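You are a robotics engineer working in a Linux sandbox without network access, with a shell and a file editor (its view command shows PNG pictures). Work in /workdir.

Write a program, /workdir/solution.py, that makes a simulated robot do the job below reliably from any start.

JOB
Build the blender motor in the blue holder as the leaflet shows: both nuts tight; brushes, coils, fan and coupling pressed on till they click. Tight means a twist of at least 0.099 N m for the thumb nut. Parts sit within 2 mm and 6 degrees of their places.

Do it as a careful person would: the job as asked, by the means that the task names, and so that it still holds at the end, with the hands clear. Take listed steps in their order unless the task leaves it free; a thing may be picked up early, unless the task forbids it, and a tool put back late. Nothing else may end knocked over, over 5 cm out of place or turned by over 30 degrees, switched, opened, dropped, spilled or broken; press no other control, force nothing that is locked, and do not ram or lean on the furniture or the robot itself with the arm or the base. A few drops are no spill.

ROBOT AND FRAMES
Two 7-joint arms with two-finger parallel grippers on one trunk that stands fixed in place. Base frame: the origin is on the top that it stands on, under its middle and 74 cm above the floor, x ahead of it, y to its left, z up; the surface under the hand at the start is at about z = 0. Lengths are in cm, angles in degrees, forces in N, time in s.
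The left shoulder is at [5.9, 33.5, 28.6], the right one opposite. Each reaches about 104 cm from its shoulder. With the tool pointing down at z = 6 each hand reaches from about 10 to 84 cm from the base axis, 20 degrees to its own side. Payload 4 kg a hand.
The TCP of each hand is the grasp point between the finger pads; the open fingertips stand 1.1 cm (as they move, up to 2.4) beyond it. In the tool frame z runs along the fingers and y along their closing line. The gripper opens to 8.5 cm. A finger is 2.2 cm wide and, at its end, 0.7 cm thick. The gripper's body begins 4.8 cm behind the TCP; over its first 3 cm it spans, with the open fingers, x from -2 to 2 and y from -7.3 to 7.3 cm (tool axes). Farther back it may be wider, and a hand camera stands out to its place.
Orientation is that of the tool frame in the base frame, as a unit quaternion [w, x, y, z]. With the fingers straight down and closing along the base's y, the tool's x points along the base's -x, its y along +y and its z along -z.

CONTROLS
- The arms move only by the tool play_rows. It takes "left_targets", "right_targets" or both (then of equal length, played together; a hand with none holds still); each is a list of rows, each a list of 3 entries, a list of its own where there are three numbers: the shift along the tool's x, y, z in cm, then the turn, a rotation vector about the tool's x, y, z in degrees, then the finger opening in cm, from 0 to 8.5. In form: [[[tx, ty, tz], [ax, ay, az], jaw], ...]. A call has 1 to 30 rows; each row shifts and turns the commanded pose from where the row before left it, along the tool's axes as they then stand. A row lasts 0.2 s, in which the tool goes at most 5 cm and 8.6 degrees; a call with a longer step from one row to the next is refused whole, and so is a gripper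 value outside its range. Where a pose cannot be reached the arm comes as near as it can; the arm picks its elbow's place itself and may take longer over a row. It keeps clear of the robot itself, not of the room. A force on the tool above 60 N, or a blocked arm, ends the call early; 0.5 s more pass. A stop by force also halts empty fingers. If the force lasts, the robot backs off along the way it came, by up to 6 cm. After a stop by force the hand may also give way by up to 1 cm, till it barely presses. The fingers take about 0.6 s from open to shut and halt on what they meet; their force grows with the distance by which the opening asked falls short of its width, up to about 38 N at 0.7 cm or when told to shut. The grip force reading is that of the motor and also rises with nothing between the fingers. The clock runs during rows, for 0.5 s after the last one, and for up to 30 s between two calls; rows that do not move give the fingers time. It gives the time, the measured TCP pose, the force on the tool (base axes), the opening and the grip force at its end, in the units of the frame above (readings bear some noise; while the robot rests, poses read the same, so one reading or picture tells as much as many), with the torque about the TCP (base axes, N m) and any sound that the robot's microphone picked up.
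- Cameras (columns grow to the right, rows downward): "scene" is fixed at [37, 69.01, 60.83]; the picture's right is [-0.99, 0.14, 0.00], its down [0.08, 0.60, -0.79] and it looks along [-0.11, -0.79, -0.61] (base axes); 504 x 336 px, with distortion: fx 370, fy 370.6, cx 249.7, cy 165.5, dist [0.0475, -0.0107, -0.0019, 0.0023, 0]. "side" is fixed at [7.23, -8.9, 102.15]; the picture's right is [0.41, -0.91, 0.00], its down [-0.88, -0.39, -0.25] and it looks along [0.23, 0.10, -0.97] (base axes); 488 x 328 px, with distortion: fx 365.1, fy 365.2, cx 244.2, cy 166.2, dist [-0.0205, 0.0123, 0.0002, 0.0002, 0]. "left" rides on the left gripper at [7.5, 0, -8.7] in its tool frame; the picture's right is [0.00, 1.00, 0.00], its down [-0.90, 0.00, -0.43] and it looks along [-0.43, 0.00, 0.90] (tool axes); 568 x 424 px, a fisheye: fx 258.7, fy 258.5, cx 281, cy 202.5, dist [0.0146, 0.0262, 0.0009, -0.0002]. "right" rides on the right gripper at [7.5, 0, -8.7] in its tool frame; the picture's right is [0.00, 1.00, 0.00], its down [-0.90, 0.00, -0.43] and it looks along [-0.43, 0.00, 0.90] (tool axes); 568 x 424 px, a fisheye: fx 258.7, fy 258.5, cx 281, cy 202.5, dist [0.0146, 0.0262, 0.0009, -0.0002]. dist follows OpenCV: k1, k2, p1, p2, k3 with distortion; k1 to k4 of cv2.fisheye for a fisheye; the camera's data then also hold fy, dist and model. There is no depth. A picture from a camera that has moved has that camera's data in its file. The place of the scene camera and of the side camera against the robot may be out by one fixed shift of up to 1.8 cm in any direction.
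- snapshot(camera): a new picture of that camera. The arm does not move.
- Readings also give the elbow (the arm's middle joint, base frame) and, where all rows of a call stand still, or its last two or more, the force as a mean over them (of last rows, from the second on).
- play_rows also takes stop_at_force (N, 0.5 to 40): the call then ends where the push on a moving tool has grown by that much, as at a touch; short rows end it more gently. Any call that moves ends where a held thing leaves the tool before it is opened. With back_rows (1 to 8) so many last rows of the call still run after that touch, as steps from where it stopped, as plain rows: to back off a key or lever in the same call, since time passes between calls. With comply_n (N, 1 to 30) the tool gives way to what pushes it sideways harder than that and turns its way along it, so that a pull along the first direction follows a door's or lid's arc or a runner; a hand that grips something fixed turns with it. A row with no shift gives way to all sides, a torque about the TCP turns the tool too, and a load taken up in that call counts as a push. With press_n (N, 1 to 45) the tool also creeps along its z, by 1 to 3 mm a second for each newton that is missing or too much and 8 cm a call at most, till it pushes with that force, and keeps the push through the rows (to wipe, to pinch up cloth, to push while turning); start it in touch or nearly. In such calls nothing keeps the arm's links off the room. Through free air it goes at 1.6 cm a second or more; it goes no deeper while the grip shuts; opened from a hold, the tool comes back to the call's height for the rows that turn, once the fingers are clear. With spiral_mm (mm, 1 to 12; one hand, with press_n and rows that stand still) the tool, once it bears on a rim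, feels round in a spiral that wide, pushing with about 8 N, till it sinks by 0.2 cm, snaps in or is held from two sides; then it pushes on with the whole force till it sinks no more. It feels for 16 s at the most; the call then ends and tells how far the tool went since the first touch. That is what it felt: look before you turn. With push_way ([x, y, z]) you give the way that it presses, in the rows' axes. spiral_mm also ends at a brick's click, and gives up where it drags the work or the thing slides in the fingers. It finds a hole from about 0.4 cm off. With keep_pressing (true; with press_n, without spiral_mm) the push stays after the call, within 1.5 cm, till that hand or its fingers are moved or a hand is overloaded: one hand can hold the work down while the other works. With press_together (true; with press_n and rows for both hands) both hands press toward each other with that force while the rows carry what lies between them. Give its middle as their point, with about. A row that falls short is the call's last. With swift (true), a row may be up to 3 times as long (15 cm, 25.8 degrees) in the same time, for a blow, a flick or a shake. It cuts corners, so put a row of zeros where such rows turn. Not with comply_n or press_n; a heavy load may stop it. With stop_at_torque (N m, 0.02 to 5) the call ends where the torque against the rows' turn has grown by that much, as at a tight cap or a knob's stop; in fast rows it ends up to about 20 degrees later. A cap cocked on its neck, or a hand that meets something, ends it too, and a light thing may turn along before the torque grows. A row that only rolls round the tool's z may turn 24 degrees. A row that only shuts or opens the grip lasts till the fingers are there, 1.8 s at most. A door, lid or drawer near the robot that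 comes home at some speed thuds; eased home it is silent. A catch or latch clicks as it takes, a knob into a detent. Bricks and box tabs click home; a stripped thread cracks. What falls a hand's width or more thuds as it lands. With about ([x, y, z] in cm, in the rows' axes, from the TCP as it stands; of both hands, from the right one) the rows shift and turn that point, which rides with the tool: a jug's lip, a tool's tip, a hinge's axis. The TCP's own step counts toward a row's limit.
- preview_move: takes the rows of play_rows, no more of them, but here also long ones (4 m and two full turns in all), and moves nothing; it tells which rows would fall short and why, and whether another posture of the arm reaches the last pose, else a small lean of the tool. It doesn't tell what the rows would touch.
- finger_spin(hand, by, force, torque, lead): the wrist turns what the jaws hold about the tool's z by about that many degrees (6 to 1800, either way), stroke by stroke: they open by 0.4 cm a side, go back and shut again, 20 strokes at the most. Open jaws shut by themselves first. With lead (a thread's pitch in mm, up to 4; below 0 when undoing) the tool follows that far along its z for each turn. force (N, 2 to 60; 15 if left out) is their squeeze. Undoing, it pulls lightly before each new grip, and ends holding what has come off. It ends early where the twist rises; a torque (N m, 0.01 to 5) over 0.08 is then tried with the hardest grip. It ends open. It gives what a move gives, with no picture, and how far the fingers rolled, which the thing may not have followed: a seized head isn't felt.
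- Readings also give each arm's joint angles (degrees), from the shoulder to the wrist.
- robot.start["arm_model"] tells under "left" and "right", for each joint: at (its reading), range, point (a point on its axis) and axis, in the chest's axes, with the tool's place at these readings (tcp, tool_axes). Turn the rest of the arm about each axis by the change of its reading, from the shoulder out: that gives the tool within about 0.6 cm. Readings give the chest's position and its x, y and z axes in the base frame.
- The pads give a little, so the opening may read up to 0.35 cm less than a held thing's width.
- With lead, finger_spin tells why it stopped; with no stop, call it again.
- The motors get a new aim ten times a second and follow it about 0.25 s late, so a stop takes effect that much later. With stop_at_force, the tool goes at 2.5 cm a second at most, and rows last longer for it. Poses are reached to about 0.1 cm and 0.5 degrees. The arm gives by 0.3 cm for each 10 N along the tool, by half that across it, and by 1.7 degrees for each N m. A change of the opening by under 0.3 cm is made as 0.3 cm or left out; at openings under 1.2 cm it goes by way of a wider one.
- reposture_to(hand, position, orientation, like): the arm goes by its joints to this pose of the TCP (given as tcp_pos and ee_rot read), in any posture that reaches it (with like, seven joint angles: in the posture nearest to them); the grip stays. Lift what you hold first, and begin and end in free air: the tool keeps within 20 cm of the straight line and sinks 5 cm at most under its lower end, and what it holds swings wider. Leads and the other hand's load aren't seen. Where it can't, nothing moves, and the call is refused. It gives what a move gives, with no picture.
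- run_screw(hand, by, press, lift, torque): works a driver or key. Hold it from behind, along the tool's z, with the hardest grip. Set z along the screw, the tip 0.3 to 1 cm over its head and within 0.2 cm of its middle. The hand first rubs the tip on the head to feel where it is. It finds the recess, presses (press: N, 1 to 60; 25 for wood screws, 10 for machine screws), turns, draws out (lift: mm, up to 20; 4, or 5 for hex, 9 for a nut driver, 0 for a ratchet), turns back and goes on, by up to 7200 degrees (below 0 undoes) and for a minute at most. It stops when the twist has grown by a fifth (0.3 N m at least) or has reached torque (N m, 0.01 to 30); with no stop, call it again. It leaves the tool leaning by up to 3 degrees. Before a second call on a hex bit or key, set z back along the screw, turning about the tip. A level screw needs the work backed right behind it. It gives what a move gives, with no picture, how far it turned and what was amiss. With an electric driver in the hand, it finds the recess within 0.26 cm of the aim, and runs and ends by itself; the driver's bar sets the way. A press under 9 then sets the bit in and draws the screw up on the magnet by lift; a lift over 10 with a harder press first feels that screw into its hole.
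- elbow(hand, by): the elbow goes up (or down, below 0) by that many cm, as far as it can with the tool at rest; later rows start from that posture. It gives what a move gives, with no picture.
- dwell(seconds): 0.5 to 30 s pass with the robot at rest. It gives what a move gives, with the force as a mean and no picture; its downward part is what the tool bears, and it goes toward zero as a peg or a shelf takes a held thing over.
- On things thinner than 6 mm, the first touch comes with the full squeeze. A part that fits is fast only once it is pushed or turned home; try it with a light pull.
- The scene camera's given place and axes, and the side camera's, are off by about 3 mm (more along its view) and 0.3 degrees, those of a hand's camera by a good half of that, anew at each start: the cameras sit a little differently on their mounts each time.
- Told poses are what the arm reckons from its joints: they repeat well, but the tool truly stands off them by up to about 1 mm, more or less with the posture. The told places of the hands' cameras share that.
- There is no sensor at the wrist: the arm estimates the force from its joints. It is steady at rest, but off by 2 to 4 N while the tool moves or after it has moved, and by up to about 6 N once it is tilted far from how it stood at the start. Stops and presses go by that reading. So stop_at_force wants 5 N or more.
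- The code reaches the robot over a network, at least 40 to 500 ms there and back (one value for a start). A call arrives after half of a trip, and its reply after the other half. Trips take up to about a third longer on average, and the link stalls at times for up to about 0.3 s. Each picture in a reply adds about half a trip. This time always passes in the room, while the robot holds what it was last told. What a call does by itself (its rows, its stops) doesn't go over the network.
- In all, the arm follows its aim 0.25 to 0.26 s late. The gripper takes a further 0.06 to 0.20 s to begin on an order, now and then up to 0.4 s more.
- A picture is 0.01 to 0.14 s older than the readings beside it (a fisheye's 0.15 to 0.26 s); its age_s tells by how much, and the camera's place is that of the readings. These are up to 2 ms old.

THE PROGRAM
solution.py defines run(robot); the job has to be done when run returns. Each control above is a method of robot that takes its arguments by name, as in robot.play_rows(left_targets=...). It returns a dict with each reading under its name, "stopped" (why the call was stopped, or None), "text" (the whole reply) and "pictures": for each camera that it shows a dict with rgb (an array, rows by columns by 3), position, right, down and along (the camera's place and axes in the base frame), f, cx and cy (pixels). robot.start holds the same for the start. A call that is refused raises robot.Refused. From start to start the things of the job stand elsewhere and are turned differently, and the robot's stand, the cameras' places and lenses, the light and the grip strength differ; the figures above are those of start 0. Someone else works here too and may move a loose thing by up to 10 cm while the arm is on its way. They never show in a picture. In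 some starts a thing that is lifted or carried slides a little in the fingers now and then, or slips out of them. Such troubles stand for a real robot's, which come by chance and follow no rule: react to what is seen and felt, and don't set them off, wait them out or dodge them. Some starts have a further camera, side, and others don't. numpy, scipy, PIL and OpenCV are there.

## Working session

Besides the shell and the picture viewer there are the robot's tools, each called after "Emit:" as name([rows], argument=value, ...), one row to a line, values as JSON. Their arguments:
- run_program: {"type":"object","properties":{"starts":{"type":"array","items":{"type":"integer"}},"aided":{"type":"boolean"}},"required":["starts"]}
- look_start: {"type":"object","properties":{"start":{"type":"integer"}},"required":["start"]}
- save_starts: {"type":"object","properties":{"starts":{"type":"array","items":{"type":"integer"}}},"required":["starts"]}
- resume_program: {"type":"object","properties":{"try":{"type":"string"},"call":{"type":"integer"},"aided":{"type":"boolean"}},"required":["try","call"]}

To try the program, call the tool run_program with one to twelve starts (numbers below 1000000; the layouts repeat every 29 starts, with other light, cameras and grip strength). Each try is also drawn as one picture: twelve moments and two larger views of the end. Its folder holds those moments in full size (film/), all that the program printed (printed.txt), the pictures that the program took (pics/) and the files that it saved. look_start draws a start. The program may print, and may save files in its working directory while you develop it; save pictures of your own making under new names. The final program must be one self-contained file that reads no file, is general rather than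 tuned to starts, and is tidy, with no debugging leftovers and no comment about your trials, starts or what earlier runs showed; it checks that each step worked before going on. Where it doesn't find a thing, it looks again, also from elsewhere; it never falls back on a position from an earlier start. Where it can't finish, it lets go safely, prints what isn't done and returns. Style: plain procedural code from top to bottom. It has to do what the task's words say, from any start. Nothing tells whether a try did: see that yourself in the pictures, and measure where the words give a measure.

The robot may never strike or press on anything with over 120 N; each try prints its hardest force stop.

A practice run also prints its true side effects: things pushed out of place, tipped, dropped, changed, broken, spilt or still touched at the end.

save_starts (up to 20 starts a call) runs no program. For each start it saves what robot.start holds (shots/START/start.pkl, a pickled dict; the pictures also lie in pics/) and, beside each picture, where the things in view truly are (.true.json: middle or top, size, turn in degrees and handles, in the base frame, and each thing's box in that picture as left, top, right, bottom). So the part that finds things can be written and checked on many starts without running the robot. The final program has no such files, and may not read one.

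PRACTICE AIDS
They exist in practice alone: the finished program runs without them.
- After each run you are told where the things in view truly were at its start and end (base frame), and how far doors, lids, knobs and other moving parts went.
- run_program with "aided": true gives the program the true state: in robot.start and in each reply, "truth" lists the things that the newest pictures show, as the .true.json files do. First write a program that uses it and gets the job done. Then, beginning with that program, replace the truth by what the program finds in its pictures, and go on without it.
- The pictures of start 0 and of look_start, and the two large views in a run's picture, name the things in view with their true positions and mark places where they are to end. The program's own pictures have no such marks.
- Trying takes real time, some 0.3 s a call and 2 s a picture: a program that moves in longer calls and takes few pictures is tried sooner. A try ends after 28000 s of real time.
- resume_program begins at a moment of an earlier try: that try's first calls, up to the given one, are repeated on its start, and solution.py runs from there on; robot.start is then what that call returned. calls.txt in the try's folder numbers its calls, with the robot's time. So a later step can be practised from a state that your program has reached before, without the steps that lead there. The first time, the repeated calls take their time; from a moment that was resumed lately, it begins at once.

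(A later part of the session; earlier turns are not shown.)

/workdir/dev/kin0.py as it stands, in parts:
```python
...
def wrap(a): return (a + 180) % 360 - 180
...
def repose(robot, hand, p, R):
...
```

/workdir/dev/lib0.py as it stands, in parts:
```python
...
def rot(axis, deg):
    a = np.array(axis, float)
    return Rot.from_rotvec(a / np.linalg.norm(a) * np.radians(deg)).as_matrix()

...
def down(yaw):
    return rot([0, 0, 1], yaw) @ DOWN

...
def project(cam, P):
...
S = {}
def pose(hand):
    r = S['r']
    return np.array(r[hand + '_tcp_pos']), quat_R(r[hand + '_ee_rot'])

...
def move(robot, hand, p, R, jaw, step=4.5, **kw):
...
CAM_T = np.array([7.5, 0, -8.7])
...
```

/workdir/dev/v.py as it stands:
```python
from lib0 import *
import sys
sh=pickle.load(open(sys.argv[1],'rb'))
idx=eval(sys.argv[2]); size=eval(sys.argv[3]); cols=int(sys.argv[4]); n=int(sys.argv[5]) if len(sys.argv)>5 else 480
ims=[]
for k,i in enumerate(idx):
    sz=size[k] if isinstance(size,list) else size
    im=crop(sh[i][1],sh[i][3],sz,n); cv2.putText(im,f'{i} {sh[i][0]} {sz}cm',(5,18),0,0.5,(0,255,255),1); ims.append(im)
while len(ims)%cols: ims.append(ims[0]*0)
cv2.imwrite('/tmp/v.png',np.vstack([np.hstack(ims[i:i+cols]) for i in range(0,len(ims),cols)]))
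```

```bash
cd /workdir/dev; rm /tmp/a.png; python3 - <<'E'
from lib0 import *
sh=pickle.load(open('../runs/006_start19/shots.pkl','rb'))
def plane(i,ax,z0=-26,z1=4,w=13,s=28):
    cam=sh[i][1];p,R=sh[i][4]
    a=np.arange(-w,w,1/s);z=np.arange(z0,z1,1/s)
    P=p+a[None,:,None]*R[:,ax]+z[:,None,None]*R[:,2]
    uv=project(cam,P).astype(np.float32)
    im=cv2.remap(cam['rgb'],uv[...,0],uv[...,1],cv2.INTER_CUBIC)[:,:,::-1].copy()
    im=(255*(im/255.)**0.6).astype(np.uint8)
    for k in range(-w+1,w,2): cv2.putText(im,str(k),(int((k+w)*s)-5,im.shape[0]-5),0,0.4,(0,255,255)); im[::4,int((k+w)*s)]=(0,255,255)
    for k in range(z0,z1,2): cv2.putText(im,str(k),(2,int((k-z0)*s)+4),0,0.4,(0,255,255)); im[int((k-z0)*s),::4]=(0,255,255)
    return im
cv2.imwrite('/tmp/a.png',np.hstack([plane(1,0),plane(4,1,w=9),plane(10,1,w=9)]))
cv2.imwrite('/tmp/b.png',np.hstack([sh[i][1]['rgb'][:,:,::-1] for i in (3,5,9)]))
E
cat > ex4.py <<'E'
def run(robot):
    S['r'] = robot.start
    L = 'left'
    p, R = pose(L); move(robot, L, [p[0], p[1], 42], R, 8.5)
    repose(robot, L, np.array([50, 25, 20.]), down(90))
    cmd = np.array([50, 25, 20.]); Rc = down(90)
    def step(vs, w=(0, 0, 0), jaw=8.5, **kw):
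        nonlocal cmd, Rc
        rows = []
        for v in vs:
            rows.append([(Rc.T @ np.array(v, float)).tolist(), list(w), jaw]); cmd = cmd + v; Rc = Rc @ Rot.from_rotvec(np.radians(w)).as_matrix()
        S['r'] = robot.play_rows(left_targets=rows, **kw)
        p1, R1 = pose(L)
        return ' '.join('%d' % round(x * 100) for x in p1 - cmd) + (' r' + ' '.join('%.1f' % x for x in np.degrees(Rot.from_matrix(R1 @ Rc.T).as_rotvec())) if any(w) else '') + ' |'
    print('back/forth .3', *[step([[0.3 * (-1) ** k, 0, 0]]) for k in range(16)])
    print('steps .02', *[step([[0.02, 0, 0]]) for k in range(16)])
    print('steps z .04', *[step([[0, 0, -0.04]]) for k in range(12)])
    print('out&back', *[step([[0.3, 0, 0], [-0.3, 0, 0]]) for k in range(8)])
    print('slow 1cm', *[step([[0, 0, 0.05 * (-1) ** k]] * 20) for k in range(8)])
    print('5cm', *[step([[0, 0, 2.5 * (-1) ** k]] * 2) for k in range(8)])
    print('5cm+still', *[step([[0, 0, 2.5 * (-1) ** k]] * 2 + [[0, 0, 0]] * 4) for k in range(6)])
    print('jaw', *[step([[0, 0, 0]], jaw=3 + k % 2) for k in range(4)])
    print('rot .1', *[step([[0, 0, 0]], w=(0, 0, 0.1)) for k in range(10)])
    print('rot 1', *[step([[0, 0, 0]], w=(0, 0, (-1) ** k)) for k in range(8)])
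    print('force stop', *[step([[0, 0, 0.5 * (-1) ** k]], stop_at_force=8) for k in range(6)])
    for k in range(3):
        print('press', step([[0, 0, 0]] * 2, press_n=5), S['r']['text'][:200].split('left_tcp')[0], S['r']['clock'])
    print('after', *[step([[0, 0, 0.3]]) for k in range(4)])
E
cat lib0.py kin0.py ex4.py > ../solution.py
```

```text
(no output)
```

View /tmp/a.png

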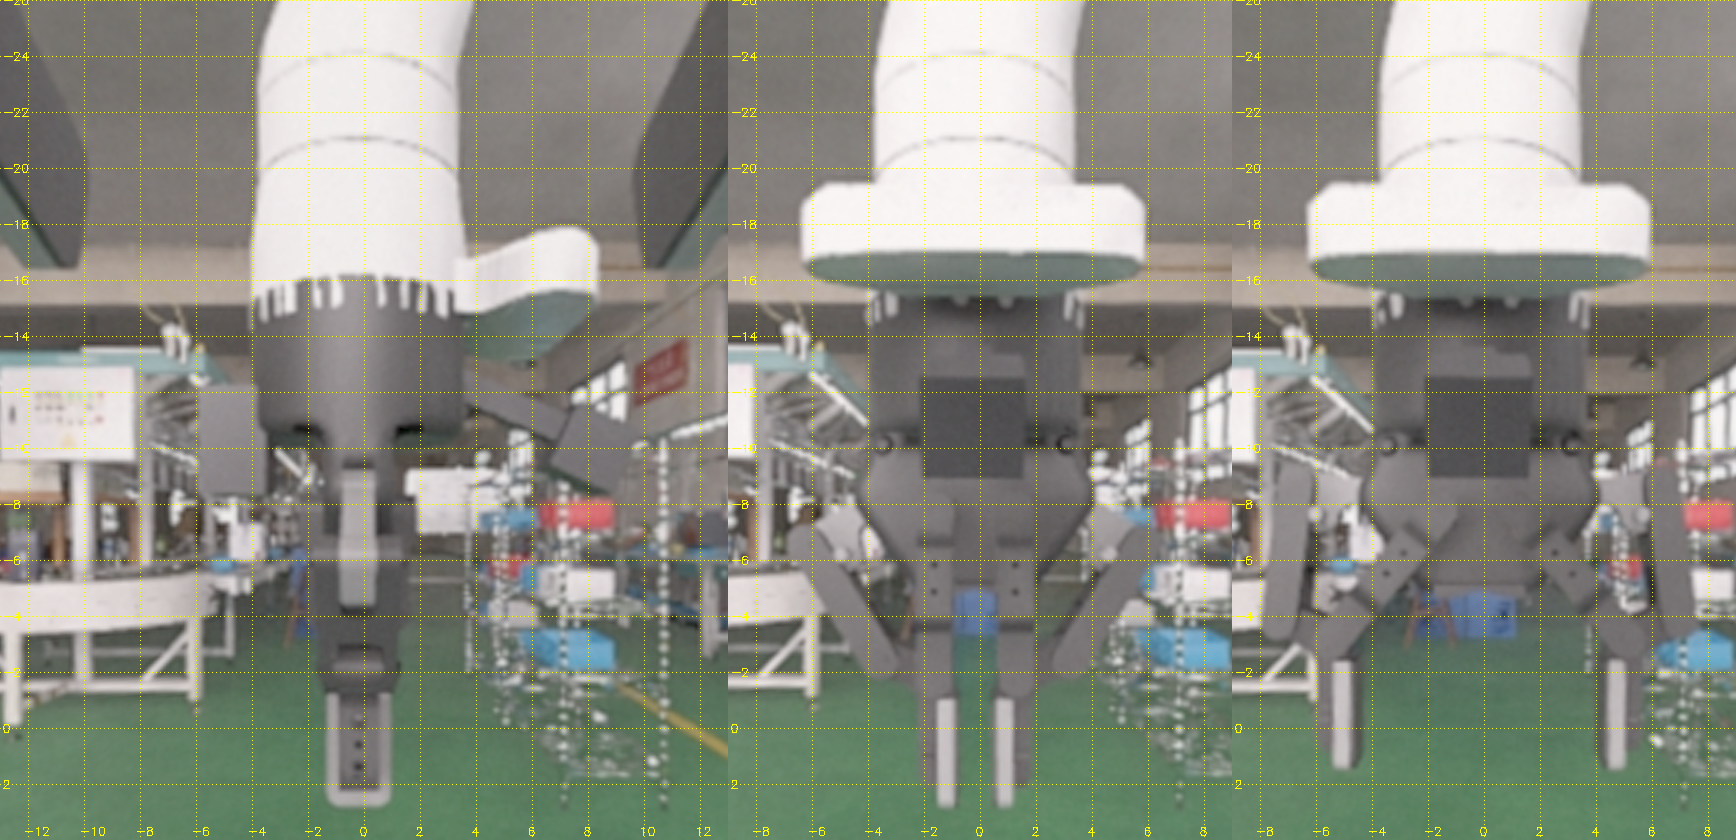

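View /tmp/b.png

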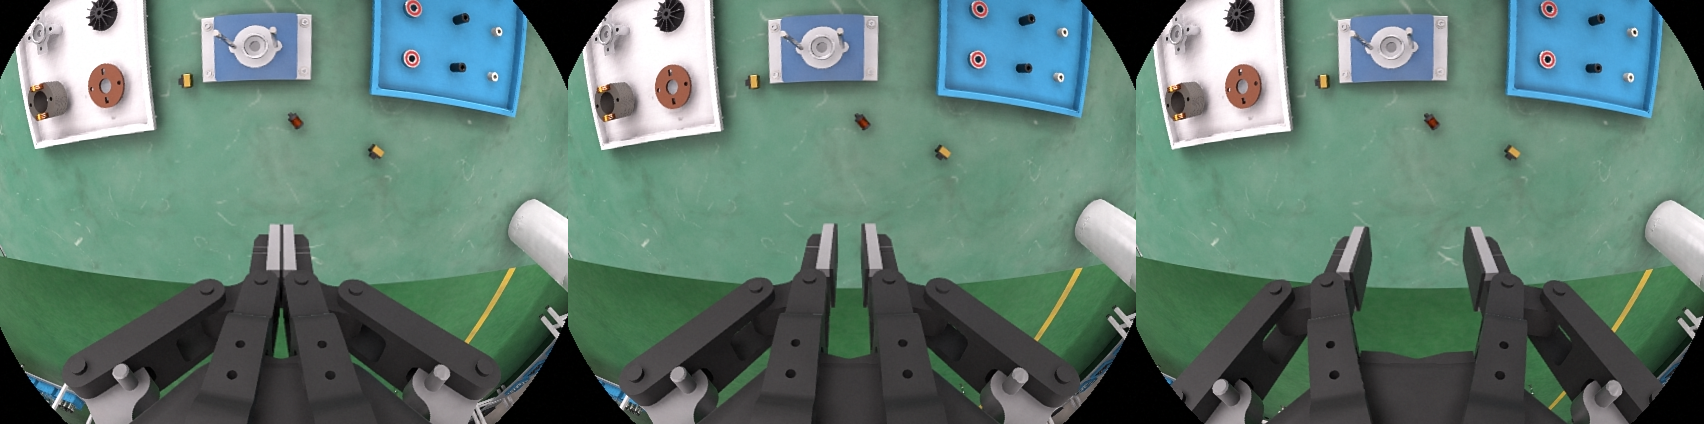

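Emit:
run_program(starts=[19], aided=true)

```text
start 19: the program ran to its end; ended at 144 s after 111 calls; force stops 0; side effects: none; picture: runs/007_start19/film.png
truly, at the start (base frame, cm): wound stator middle [84.2, 12.8, 2.5], turned -179.0 degrees; wound rotor middle [55.1, -2.6, 6.7], turned 173.0 degrees; brush plate middle [74.2, 12.6, 1.3], turned -179.0 degrees; bridge bracket middle [84.5, 3.3, 1.6], turned -179.0 degrees; shaft bearing middle [37.0, 10.2, 0.8], turned 180.0 degrees; long spacer middle [30.5, 10.2, 1.4], turned -180.0 degrees; short spacer middle [24.0, 10.2, 0.9], turned -180.0 degrees; shaft bearing middle [37.0, 4.0, 0.8], turned 180.0 degrees; long spacer middle [30.5, 4.0, 1.4], turned -180.0 degrees; short spacer middle [24.0, 4.0, 0.9], turned -180.0 degrees; thumb nut middle [37.0, -2.2, 1.1], turned -180.0 degrees; carbon brush middle [63.3, 13.4, 0.6], turned 1.0 degrees; choke coil middle [20.0, -8.9, 0.6], turned 9.0 degrees; thumb nut middle [30.5, -2.2, 1.1], turned -180.0 degrees; carbon brush middle [40.5, 22.2, 0.6], turned 58.0 degrees; choke coil middle [50.6, 18.5, 0.6], turned -50.0 degrees
truly, at the end (base frame, cm): wound stator middle [84.2, 12.8, 2.5], turned -179.0 degrees; wound rotor middle [55.1, -2.6, 6.7], turned 173.0 degrees; brush plate middle [74.2, 12.6, 1.3], turned -179.0 degrees; bridge bracket middle [84.5, 3.3, 1.6], turned -179.0 degrees; shaft bearing middle [37.0, 10.2, 0.8], turned 180.0 degrees; long spacer middle [30.5, 10.2, 1.4], turned -180.0 degrees; short spacer middle [24.0, 10.2, 0.9], turned -180.0 degrees; shaft bearing middle [37.0, 4.0, 0.8], turned 180.0 degrees; long spacer middle [30.5, 4.0, 1.4], turned -180.0 degrees; short spacer middle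 [24.0, 4.0, 0.9], turned -180.0 degrees; thumb nut middle [37.0, -2.2, 1.1], turned -180.0 degrees; carbon brush middle [63.3, 13.4, 0.6], turned 1.0 degrees; choke coil middle [20.0, -8.9, 0.6], turned 9.0 degrees; thumb nut middle [30.5, -2.2, 1.1], turned -180.0 degrees; carbon brush middle [40.5, 22.2, 0.6], turned 58.0 degrees; choke coil middle [50.6, 18.5, 0.6], turned -50.0 degrees
move left [47.35 26.63 42.  ] err [-0.02 -0.01  0.03] [-0.1 -0.1  0. ] [-28.5, 24.2, -62.8, 67.4, 21.7, 100.0, 152.0] t 1.4 []
repose left [50. 25. 20.] err [ 0.03 -0.02 -0.03] [ 0.1  0.2 -0.2] [12. 25.  2. 96. -1. 60. 81.] [10. 25. -1. 95.  0. 60. 80.] dt 4.5 None
back/forth .3 -6 3 0 | 1 1 -3 | -2 -1 -5 | 0 1 -1 | -2 -1 -5 | 2 0 -3 | -1 -1 -5 | 5 -1 -1 | 5 -1 -1 | 3 -2 -1 | 3 -2 -2 | 3 -2 0 | 2 -1 -4 | 2 -2 -1 | 1 -2 -4 | 1 0 -5 |
steps .02 -1 0 -6 | -3 0 -6 | -5 0 -6 | -7 0 -6 | -9 0 -6 | 1 -2 -3 | -1 -2 -1 | -3 -2 -2 | -1 3 -4 | -3 2 -5 | -5 2 -4 | 0 -4 -4 | -2 -3 -3 | -4 -3 -3 | -6 -3 -4 | 1 4 -5 |
steps z .04 0 3 -1 | 0 3 3 | 2 3 -3 | 2 3 2 | 2 3 6 | 1 3 -2 | 1 3 4 | -1 4 -4 | -1 4 1 | -1 4 5 | -1 4 -1 | -1 4 4 |
out&back 2 3 2 | 0 1 -5 | 2 4 -1 | 2 -1 -1 | 1 -2 -1 | 0 -8 0 | -3 -4 -1 | -3 -6 1 |
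slow 1cm 5 0 2 | -1 -1 0 | 5 -1 -1 | 2 -1 2 | 5 0 2 | -1 2 5 | 5 1 0 | 2 0 -1 |
5cm 1 -1 2 | 3 -2 0 | 1 4 8 | -1 -1 -1 | 2 1 2 | 4 2 3 | -1 -2 -2 | -1 3 0 |
5cm+still -1 4 -2 | 0 4 -2 | 2 -1 -2 | -1 -3 -1 | 2 -2 2 | 3 0 1 |
jaw 3 -1 1 | 3 -1 0 | 3 -1 0 | 3 -1 0 |
rot .1 3 -1 -1 r0.1 0.2 -0.1 | 3 -1 -1 r0.1 0.2 0.0 | 3 -1 -1 r0.1 0.2 0.1 | 3 -1 -1 r0.1 0.2 0.2 | 3 -1 -1 r0.1 0.2 0.3 | 3 -1 -1 r0.1 0.2 -0.0 | 3 -2 -1 r0.1 0.2 0.1 | 3 -2 -1 r0.1 0.2 0.2 | 3 -2 -1 r0.1 0.2 0.3 | 2 -2 -1 r0.1 0.2 0.4 |
rot 1 3 0 -1 r0.1 0.2 0.2 | 2 -3 -2 r0.2 0.2 -0.1 | 3 -1 -2 r0.1 0.2 0.2 | 2 -3 -3 r0.1 0.2 -0.1 | 3 -1 -3 r0.1 0.2 0.2 | 2 -3 -4 r0.1 0.2 -0.1 | 3 -1 -4 r0.1 0.2 0.2 | 2 -3 -7 r0.1 0.2 -0.1 |
force stop -2 -2 0 | 1 -2 2 | -3 -1 4 | -4 -1 0 | -6 -2 0 | -1 -2 -2 |
press 0 -2 -25 | clock: 137.8
 137.8
press 3 -3 -48 | clock: 138.8
 138.8
press 1 -2 -75 | clock: 139.9
 139.9
after -3 -2 -68 | 0 0 -79 | -3 -1 -74 | -3 -2 -68 |
```

```bash
cd /workdir/dev; cat > ex5.py <<'E'
def run(robot):
    S['r'] = robot.start
    T = robot.start['truth']
    shots = []
    def find(n, k=0): return [t for t in T if t['name'] == n][k]
    L = 'left'
    for h in ('left', 'right'):
        p, R = pose(h); move(robot, h, [p[0], p[1], 42], R, 8.5)
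    front = abs(find('wound rotor')['yaw'] + 90) < 30
    show = np.array([38, 14, 30.]) if front else np.array([45, 15, 30.])
    Rv = rot([0, 0, 1], 90) @ np.array([[0, 0, 1], [0, -1, 0], [1, 0, 0.]])
    Rv = rot([1, 0, 0], -5) @ Rv
    def item(tag, P, yaw, w, tipz, d, dz=0):
        P = np.array(P, float)
        tip = 1.1 + np.sqrt(5.705 ** 2 - (w / 2 - .5) ** 2) - 4.3 - 0.1
        g = np.array([P[0], P[1], tipz + tip])
        yaw = min([yaw, yaw + 180], key=lambda a: abs(wrap(a - 110)))
        R = down(yaw)
        repose(robot, L, np.array([g[0], g[1], 26]), R)
        move(robot, L, g + [0, 0, 4], R, w + 1.2)
        r = robot.snapshot(camera=L); shots.append((tag + ' pre', r['pictures'][L], pose(L), P))
        move(robot, L, g, R, w + 1.2, stop_at_force=10)
        r = robot.snapshot(camera=L); shots.append((tag + ' at', r['pictures'][L], pose(L), P))
        S['r'] = robot.play_rows(left_targets=[[[0, 0, 0], [0, 0, 0], 0]] * 2)
        print(tag, 'width', S['r']['left_gripper_width'], S['r']['left_finger_force'])
        gp, gR = pose(L); off = gR.T @ (P - gp)
        move(robot, L, [g[0], g[1], 26], R, 0)
        pp, RR = pose(L)
        r = robot.snapshot(camera=L); shots.append((tag + ' held', r['pictures'][L], pose(L), pp + RR @ off))
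        repose(robot, L, show - down(90) @ off + [0, 4, 0], down(90))
        repose(robot, 'right', show + [0, -d, dz] - Rv @ CAM_T, Rv)
        for R2 in [down(90), down(135), down(180), rot([1, 0, 0], -50) @ down(180), rot([1, 0, 0], -50) @ down(90), down(45), down(0)]:
            move(robot, L, show - R2 @ off, R2, 0)
            pp, RR = pose(L)
            r = robot.snapshot(camera='right'); shots.append((tag, r['pictures']['right'], pose(L), pp + RR @ off))
        move(robot, L, show + [0, 6, 0], down(90), 0)
        repose(robot, L, np.array([g[0], g[1], 26]), R)
        move(robot, L, g + [0, 0, 1], R, 0)
        move(robot, L, g, R, 0, stop_at_force=8)
        S['r'] = robot.play_rows(left_targets=[[[0, 0, 0], [0, 0, 0], w + 1.2]] * 2)
        move(robot, L, [g[0], g[1], 26], R, w + 1.2)
    repose(robot, 'right', show + [0, -20, 5] - Rv @ CAM_T, Rv)
    if front:
        b = find('bridge bracket'); s = find('wound stator'); pl = find('brush plate')
        item('stator', s['centre'], s['yaw'], 4.8, 2.6, 10)
        item('bridge', b['centre'], b['yaw'], 5.6, 1.6, 9)
        item('plate', pl['centre'], pl['yaw'] + 45, 5.7, 0.8, 9)
        f = np.array(b['centre']) + np.array(pl['centre']) - np.array(s['centre']); f[2] = 0.9
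        item('fan', f, pl['yaw'], 4.4, 0.5, 8)
    else:
        t = find('carbon brush', 1); item('brushY', t['centre'], t['yaw'], 1.7, 0.7, 7)
        t = find('carbon brush', 0); item('brushX', t['centre'], t['yaw'] + 90, 1.7, 0.7, 7)
        t = find('choke coil', 1); item('choke', t['centre'], t['yaw'], 2.1, 0.3, 7)
        t = find('thumb nut', 0); item('nut', t['centre'], 90, 1.3, 1.3, 7)
        item('coupling', [24, -2.2, 1.3], 90, 2.0, 0.8, 7)
    pickle.dump(shots, open('shots.pkl', 'wb'))
E
cat lib0.py kin0.py ex5.py > ../solution.py
```

```text
(no output)
```

Emit:
run_program(starts=[19,24], aided=true)

```text
start 19: the program ran to its end; ended at 229 s after 153 calls; force stops 0; side effects: none; picture: runs/008_start19/film.png
truly, at the start (base frame, cm): wound stator middle [84.2, 12.8, 2.5], turned -179.0 degrees; wound rotor middle [55.1, -2.6, 6.7], turned 173.0 degrees; brush plate middle [74.2, 12.6, 1.3], turned -179.0 degrees; bridge bracket middle [84.5, 3.3, 1.6], turned -179.0 degrees; shaft bearing middle [37.0, 10.2, 0.8], turned 180.0 degrees; long spacer middle [30.5, 10.2, 1.4], turned -180.0 degrees; short spacer middle [24.0, 10.2, 0.9], turned -180.0 degrees; shaft bearing middle [37.0, 4.0, 0.8], turned 180.0 degrees; long spacer middle [30.5, 4.0, 1.4], turned -180.0 degrees; short spacer middle [24.0, 4.0, 0.9], turned -180.0 degrees; thumb nut middle [37.0, -2.2, 1.1], turned -180.0 degrees; carbon brush middle [63.3, 13.4, 0.6], turned 1.0 degrees; choke coil middle [20.0, -8.9, 0.6], turned 9.0 degrees; thumb nut middle [30.5, -2.2, 1.1], turned -180.0 degrees; carbon brush middle [40.5, 22.2, 0.6], turned 58.0 degrees; choke coil middle [50.6, 18.5, 0.6], turned -50.0 degrees
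truly, at the end (base frame, cm): wound stator middle [84.2, 12.8, 2.5], turned -179.0 degrees; wound rotor middle [55.1, -2.6, 6.7], turned 173.0 degrees; brush plate middle [74.2, 12.6, 1.3], turned -179.0 degrees; bridge bracket middle [84.5, 3.3, 1.6], turned -179.0 degrees; shaft bearing middle [37.0, 10.2, 0.8], turned 180.0 degrees; long spacer middle [30.5, 10.2, 1.4], turned 180.0 degrees; short spacer middle [24.0, 10.2, 0.9], turned 180.0 degrees; shaft bearing middle [37.0, 4.0, 0.8], turned 180.0 degrees; long spacer middle [30.5, 4.0, 1.4], turned 180.0 degrees; short spacer middle [24.0, 4.0, 0.9], turned 180.0 degrees; thumb nut middle [37.0, -2.2, 1.1], turned 180.0 degrees; carbon brush middle [62.6, 18.8, 0.6], turned -19.0 degrees; choke coil middle [20.0, -8.9, 0.6], turned 9.0 degrees; thumb nut middle [30.5, -2.2, 1.1], turned 180.0 degrees; carbon brush middle [40.5, 22.1, 0.6], turned 58.0 degrees; choke coil middle [50.6, 18.5, 0.6], turned -50.0 degrees
t 183.8 []
move left [37.  -2.2 26. ] err [0.16 0.02 0.05] [-0.2  0.1  0. ] [38.7, 24.9, -14.2, 84.2, 6.0, 71.5, 36.5] t 186.4 []
repose left [24.  -2.2 26. ] err [-0.03 -0.02  0.03] [-0.3  0.  -0.2] [ 46.  15. -22.  98.   6.  67.  21.] [ 46.  16. -21.  98.   6.  67.  21.] dt 1.6 None
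move left [24.   -2.2   7.18] err [ 0.08  0.09 -0.11] [0.6 0.1 0. ] [51.2, 33.5, -16.1, 113.8, 15.6, 35.2, 12.3] t 189.7 []
move left [24.   -2.2   3.18] err [0.01 0.03 0.01] [-0.2  0.1  0. ] [52.9, 38.1, -13.7, 115.9, 17.9, 27.8, 10.4] t 192.2 []
coupling width 2.0 42.7
move left [24.  -2.2 26. ] err [-0.08  0.04  0.08] [-0.3  0.  -0.2] [44.7, 16.0, -23.2, 98.1, 6.6, 67.0, 20.4] t 195.8 []
repose left [45.  19.  31.9] err [ 0.01 -0.01  0.01] [ 0.2 -0.  -0.2] [22. 15.  3. 87. -1. 78. 71.] [21. 15.  1. 87. -0. 78. 71.] dt 3.7 None
repose right [45.  16.  21.8] err [-0.01 -0.03  0.02] [-0.2 -0.1 -0.1] [ 24.  52.  -1. 110.  68. -77. -16.] [ 22.  52.  -4. 110.  69. -75. -16.] dt 0.9 None
move left [45.03 15.02 31.92] err [ 0.01 -0.01 -0.07] [-0.2  0.   0. ] [24.5, 16.7, -0.1, 84.4, 0.0, 78.8, 65.4] t 201.3 []
move left [45.01 15.03 31.92] err [ 0.02 -0.    0.01] [-0.1 -0.1 -0. ] [29.3, 16.6, 6.7, 84.5, -2.1, 79.0, 22.5] t 203.4 []
move left [44.98 15.03 31.92] err [-0.05  0.03  0.06] [ 0.3 -0.  -0.1] [34.6, 16.6, 13.5, 84.6, -3.7, 79.4, -20.9] t 205.6 []
move left [44.98 16.49 31.21] err [ 0.04  0.04 -0.01] [-0.1  0.1  0.3] [1.7, 18.7, 16.3, 105.5, -54.3, 80.4, 35.7] t 207.9 []
move left [45.03 16.48 31.22] err [-0.03  0.03 -0.05] [-0.  -0.2 -0.1] [-7.3, 18.6, 4.5, 105.1, -51.8, 77.4, 123.7] t 211.2 []
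move left [45.03 14.99 31.92] err [-0.    0.04  0.04] [-0.   0.1 -0.2] [22.8, 16.9, -2.2, 84.1, 0.6, 79.2, 110.1] t 214.0 []
move left [45.02 14.97 31.92] err [ 0.07 -0.09 -0.02] [-0.3  0.1  0.3] [18.5, 17.2, -8.3, 83.9, 2.2, 79.0, 152.8] t 216.1 []
move left [45. 21. 30.] err [-0.11  0.04 -0.03] [0.2 0.1 0. ] [21.8, 14.3, 6.2, 91.3, -1.5, 74.6, 74.7] t 219.4 []
repose left [24.  -2.2 26. ] err [ 0.03 -0.05 -0.07] [0.  0.  0.1] [ 46.  15. -22.  98.   6.  67.  21.] [ 46.  16. -22.  98.   6.  67.  20.] dt 3.7 None
move left [24.   -2.2   4.18] err [-0.06 -0.01  0.07] [ 0.   0.  -0.2] [52.4, 36.8, -14.7, 115.5, 17.8, 29.8, 10.4] t 224.7 []
move left [24.   -2.2   3.18] err [ 0.04  0.03 -0.02] [ 0.   0.  -0.2] [52.8, 38.2, -13.9, 115.8, 18.4, 28.1, 10.0] t 225.8 []
move left [24.  -2.2 26. ] err [-0.02  0.06  0.1 ] [-0.2 -0.1  0.2] [44.5, 16.0, -23.5, 98.0, 6.9, 67.1, 20.0] t 229.2 []

start 24: the program ran to its end; ended at 193 s after 123 calls; force stops 0; side effects: none; picture: runs/008_start24/film.png
truly, at the start (base frame, cm): wound stator middle [21.5, 28.6, 2.5], turned -92.0 degrees; wound rotor middle [33.2, -6.3, 6.7], turned -88.0 degrees; brush plate middle [21.1, 18.6, 1.3], turned -92.0 degrees; bridge bracket middle [31.0, 28.2, 1.6], turned -92.0 degrees; shaft bearing middle [20.0, -25.6, 0.8], turned -90.0 degrees; long spacer middle [20.0, -32.1, 1.4], turned -90.0 degrees; short spacer middle [20.0, -38.6, 0.9], turned -90.0 degrees; shaft bearing middle [26.2, -25.6, 0.8], turned -90.0 degrees; long spacer middle [26.2, -32.1, 1.4], turned -90.0 degrees; short spacer middle [26.2, -38.6, 0.9], turned -90.0 degrees; thumb nut middle [32.4, -25.6, 1.1], turned -90.0 degrees; carbon brush middle [11.8, -2.0, 0.6], turned 138.0 degrees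; choke coil middle [26.9, -8.0, 0.6], turned 14.0 degrees; thumb nut middle [32.4, -32.1, 1.1], turned -90.0 degrees; carbon brush middle [18.6, -15.3, 0.6], turned 35.0 degrees; choke coil middle [10.1, -6.5, 0.6], turned 37.0 degrees
truly, at the end (base frame, cm): wound stator middle [21.5, 28.6, 2.5], turned -92.0 degrees; wound rotor middle [33.2, -6.3, 6.7], turned -88.0 degrees; brush plate middle [21.1, 18.6, 1.3], turned -92.0 degrees; bridge bracket middle [31.0, 28.2, 1.6], turned -93.0 degrees; shaft bearing middle [20.0, -25.6, 0.8], turned -90.0 degrees; long spacer middle [20.0, -32.1, 1.4], turned -90.0 degrees; short spacer middle [20.0, -38.6, 0.9], turned -90.0 degrees; shaft bearing middle [26.2, -25.6, 0.8], turned -90.0 degrees; long spacer middle [26.2, -32.1, 1.4], turned -90.0 degrees; short spacer middle [26.2, -38.6, 0.9], turned -90.0 degrees; thumb nut middle [32.4, -25.6, 1.1], turned -90.0 degrees; carbon brush middle [11.8, -2.0, 0.6], turned 138.0 degrees; choke coil middle [26.9, -8.0, 0.6], turned 14.0 degrees; thumb nut middle [32.4, -32.1, 1.1], turned -90.0 degrees; carbon brush middle [18.6, -15.3, 0.6], turned 35.0 degrees; choke coil middle [10.1, -6.5, 0.6], turned 37.0 degrees
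ow 2 (right hand): the arm was blocked (hand on the other arm); the commanded pose is now the measured one
move left [30.6  18.2   2.65] err [0.11 0.07 1.29] [-1.7 -0.4  0.3] [35.3, 29.0, 8.0, 137.1, -21.8, 13.9, 84.5] t 158.6 []
fan width 0.0 31.7
move left [30.6 18.2 26. ] err [-0.04  0.   -0.05] [-0.  -0.2  0.1] [51.0, -0.1, 20.2, 116.0, 0.2, 63.9, 61.0] t 162.1 []
repose left [38.1 18.  33. ] err [ 0.03 -0.01  0.04] [0. 0. 0.] [31.  6.  6. 95. -1. 78. 66.] [32.  6.  9. 96. -1. 78. 66.] dt 2.0 None
repose right [38.  14.  21.8] err [0.02 0.02 0.02] [-0.2 -0.2 -0.2] [ 26.  50.  -1. 123.  64. -81.  -6.] [ 27.  50.  -0. 124.  64. -82.  -6.] dt 1.3 None
move left [38.15 14.02 32.99] err [ 0.02 -0.   -0.05] [ 0.2 -0.   0. ] [35.6, 8.8, 6.2, 92.7, -0.9, 78.6, 60.7] t 166.4 []
move left [38.09 14.12 32.99] err [-0.02  0.03  0.03] [-0.2  0.2 -0. ] [38.3, 8.6, 9.8, 92.9, -1.7, 78.7, 16.7] t 168.4 []
move left [37.98 14.15 32.99] err [0.05 0.01 0.01] [ 0.1 -0.   0. ] [41.6, 8.5, 13.2, 93.1, -1.8, 78.7, -28.1] t 170.4 []
move left [37.98 16.39 31.81] err [-0.08 -0.01 -0.03] [-0.3 -0.3 -0. ] [10.6, 10.0, 27.4, 117.0, -53.0, 80.5, 39.5] t 172.6 []
move left [38.15 16.3  31.91] err [-0.02 -0.   -0.01] [ 0.2 -0.   0.3] [4.1, 9.6, 19.2, 116.3, -52.1, 78.9, 127.3] t 175.9 []
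move left [38.12 13.91 32.99] err [ 0.01 -0.06 -0.05] [-0.1  0.2 -0.4] [32.6, 9.1, 2.6, 92.4, -0.6, 78.8, 105.4] t 178.5 []
move left [38.02 13.85 32.99] err [ 0.03  0.1  -0.  ] [-0.1 -0.1  0.3] [28.0, 8.9, -2.9, 92.5, 0.4, 78.5, 148.7] t 180.5 []
move left [38. 20. 30.] err [-0.05  0.    0.02] [ 0.3 -0.2  0. ] [27.7, 6.0, 6.3, 101.5, -0.4, 72.5, 68.6] t 183.7 []
repose left [30.6 18.2 26. ] err [ 0.02  0.03 -0.03] [-0.1 -0.1 -0.1] [ 82.   1.  52. 115.  -1.  64.  62.] [ 59.  -0.  28. 116.   0.  64.  62.] dt 2.9 None
stopped stopped in row 5 (right hand): the arm was blocked (hand on the other arm); the commanded pose is now the measured one
move left [30.6  18.2   3.65] err [ 0.38 -0.74  3.74] [-2.5 -1.3 -0.8] [42.7, 22.9, 16.1, 135.4, -21.6, 21.6, 85.0] t 188.5 []
stopped stopped in row 1 (left hand): the force on the tool changed by as much as was asked (hand on the other arm); the commanded pose now lies on the row's line, as far along as the tool got
move left [30.6  18.2   2.65] err [ 0.53 -0.76  4.57] [-2.7 -0.8 -0.6] [41.3, 23.3, 15.1, 135.2, -22.2, 21.5, 85.7] t 189.7 []
move left [30.6 18.2 26. ] err [-0.06  0.01  0.03] [-0.2 -0.3  0.1] [53.7, -0.4, 22.8, 116.2, 0.3, 63.9, 61.0] t 192.9 []
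```

```bash
cd /workdir/dev; grep -h "width\|stopped\|refused" ../runs/008_start19/printed.txt ../runs/008_start24/printed.txt | cut -c1-140; python3 v.py ../runs/008_start19/shots.pkl "list(range(0,30))" 3.2 10 195
```

```text
brushY width 1.72 43.2
repose right [45.  16.  21.8] err [  0.41 -12.45   5.91] [-0.  -1.7 -0.6] [ 24.  52.  -1. 110.  68. -77. -16.] [  5.  42.  -4. 117.  84. -79
stopped stopped in row 1 (left hand): the force on the tool changed by as much as was asked; the commanded pose now lies on the row's line, 
brushX width 0.0 34.6
stopped stopped in row 4 (right hand): the arm was blocked (hand on the other arm); the commanded pose is now the measured one
stopped stopped in row 2 (left hand): the force on the tool changed by as much as was asked (hand on the other arm); the commanded pose now 
choke width 0.0 34.8
stopped stopped in row 5 (right hand): the arm was blocked (hand on the other arm); the commanded pose is now the measured one
stopped stopped in row 1 (left hand): the force on the tool changed by as much as was asked; the commanded pose now lies on the row's line, 
nut width 0.0 34.6
coupling width 2.0 42.7
stator width 0.0 24.6
bridge width 5.6 41.9
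plate width 0.0 32.1
stopped stopped in row 2 (right hand): the arm was blocked (hand on the other arm); the commanded pose is now the measured one
fan width 0.0 31.7
stopped stopped in row 5 (right hand): the arm was blocked (hand on the other arm); the commanded pose is now the measured one
stopped stopped in row 1 (left hand): the force on the tool changed by as much as was asked (hand on the other arm); the commanded pose now 
```

View /tmp/v.png

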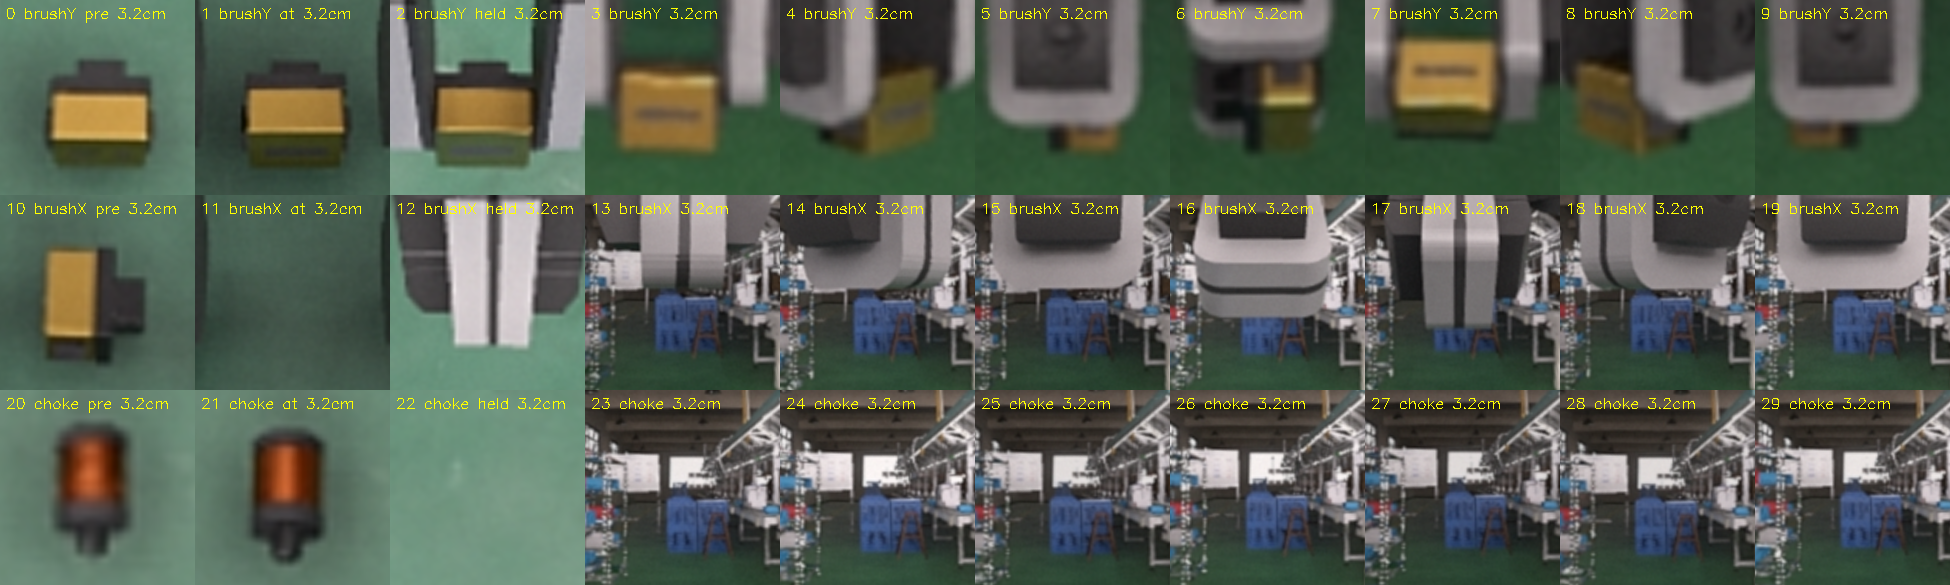

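```bash
cd /workdir/dev; head -12 ../runs/008_start24/printed.txt | cut -c1-170; python3 v.py ../runs/008_start24/shots.pkl "[0,1,2,10,11,12,13,14,15,16,17,20]" 8 6 320; cp /tmp/v.png /tmp/v1.png;  python3 v.py ../runs/008_start19/shots.pkl "[30,31,40,41,42,43,44,46,47]" 3.5 9 215
```

```text
move left [36.87  7.47 42.  ] err [ 0.02 -0.01 -0.02] [-0.1 -0.1 -0. ] [25.4, 13.0, -19.0, 71.7, 4.2, 95.8, 136.4] t 1.0 []
move right [ 45.92 -29.12  42.  ] err [-0.06 -0.05  0.04] [ 0.1 -0.1  0. ] [-40.2, 32.4, -87.8, 70.6, 33.7, 104.9, 142.6] t 2.2 []
repose right [38.   2.  26.8] err [-0.06 -0.02 -0.07] [-0.1  0.2 -0.1] [  6.  41.  -2. 130.  84. -83.  -9.] [  4.  41.  -4. 130.  84. -81.  -9.] dt 11.1 None
repose left [21.5 28.6 26. ] err [-0.06  0.04 -0.02] [ 0.2 -0.   0.1] [ 13. -18.  -2. 130.  -1.  68.  77.] [ 14. -18.  -1. 130.  -0.  68.  77.] dt 3.8 None
move left [21.5  28.6   8.68] err [ 0.04 -0.05  6.33] [ 0.2 -0.   0.1] [-24.4, -4.8, -36.4, 145.1, -4.3, 38.9, 83.3] t 20.1 []
move left [21.5  28.6   4.68] err [ 0.08 -0.07 10.09] [ 0.2 -0.   0.1] [-39.3, -4.9, -49.9, 145.1, -5.8, 38.2, 86.0] t 21.6 []
stator width 0.0 24.6
move left [21.5 28.6 26. ] err [-0.01  0.02 -0.01] [-0.4 -0.1  0.1] [-31.5, -22.0, -28.6, 129.2, -11.4, 70.5, 100.5] t 24.5 []
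repose left [38.1 18.  42.3] err [0.02 0.01 0.01] [-0.2  0.   0. ] [31.  6.  6. 79. -1. 95. 66.] [26.  6.  2. 79. -0. 95. 65.] dt 3.7 None
repose right [38.  12.  21.8] err [0.03 0.03 0.01] [0.  0.1 0.2] [ 23.  50.  -1. 125.  67. -82.  -4.] [ 21.  50.  -4. 124.  68. -80.  -4.] dt 1.6 None
move left [38.08 13.97 42.27] err [-0.01 -0.06 -0.04] [0.  0.  0.2] [30.0, 8.3, -0.7, 76.4, 0.1, 95.4, 59.2] t 30.6 []
move left [38.08 14.03 42.27] err [-0.01  0.02  0.07] [ 0.2  0.2 -0.4] [32.7, 8.3, 2.8, 76.1, -0.4, 95.9, 15.4] t 32.8 []
```

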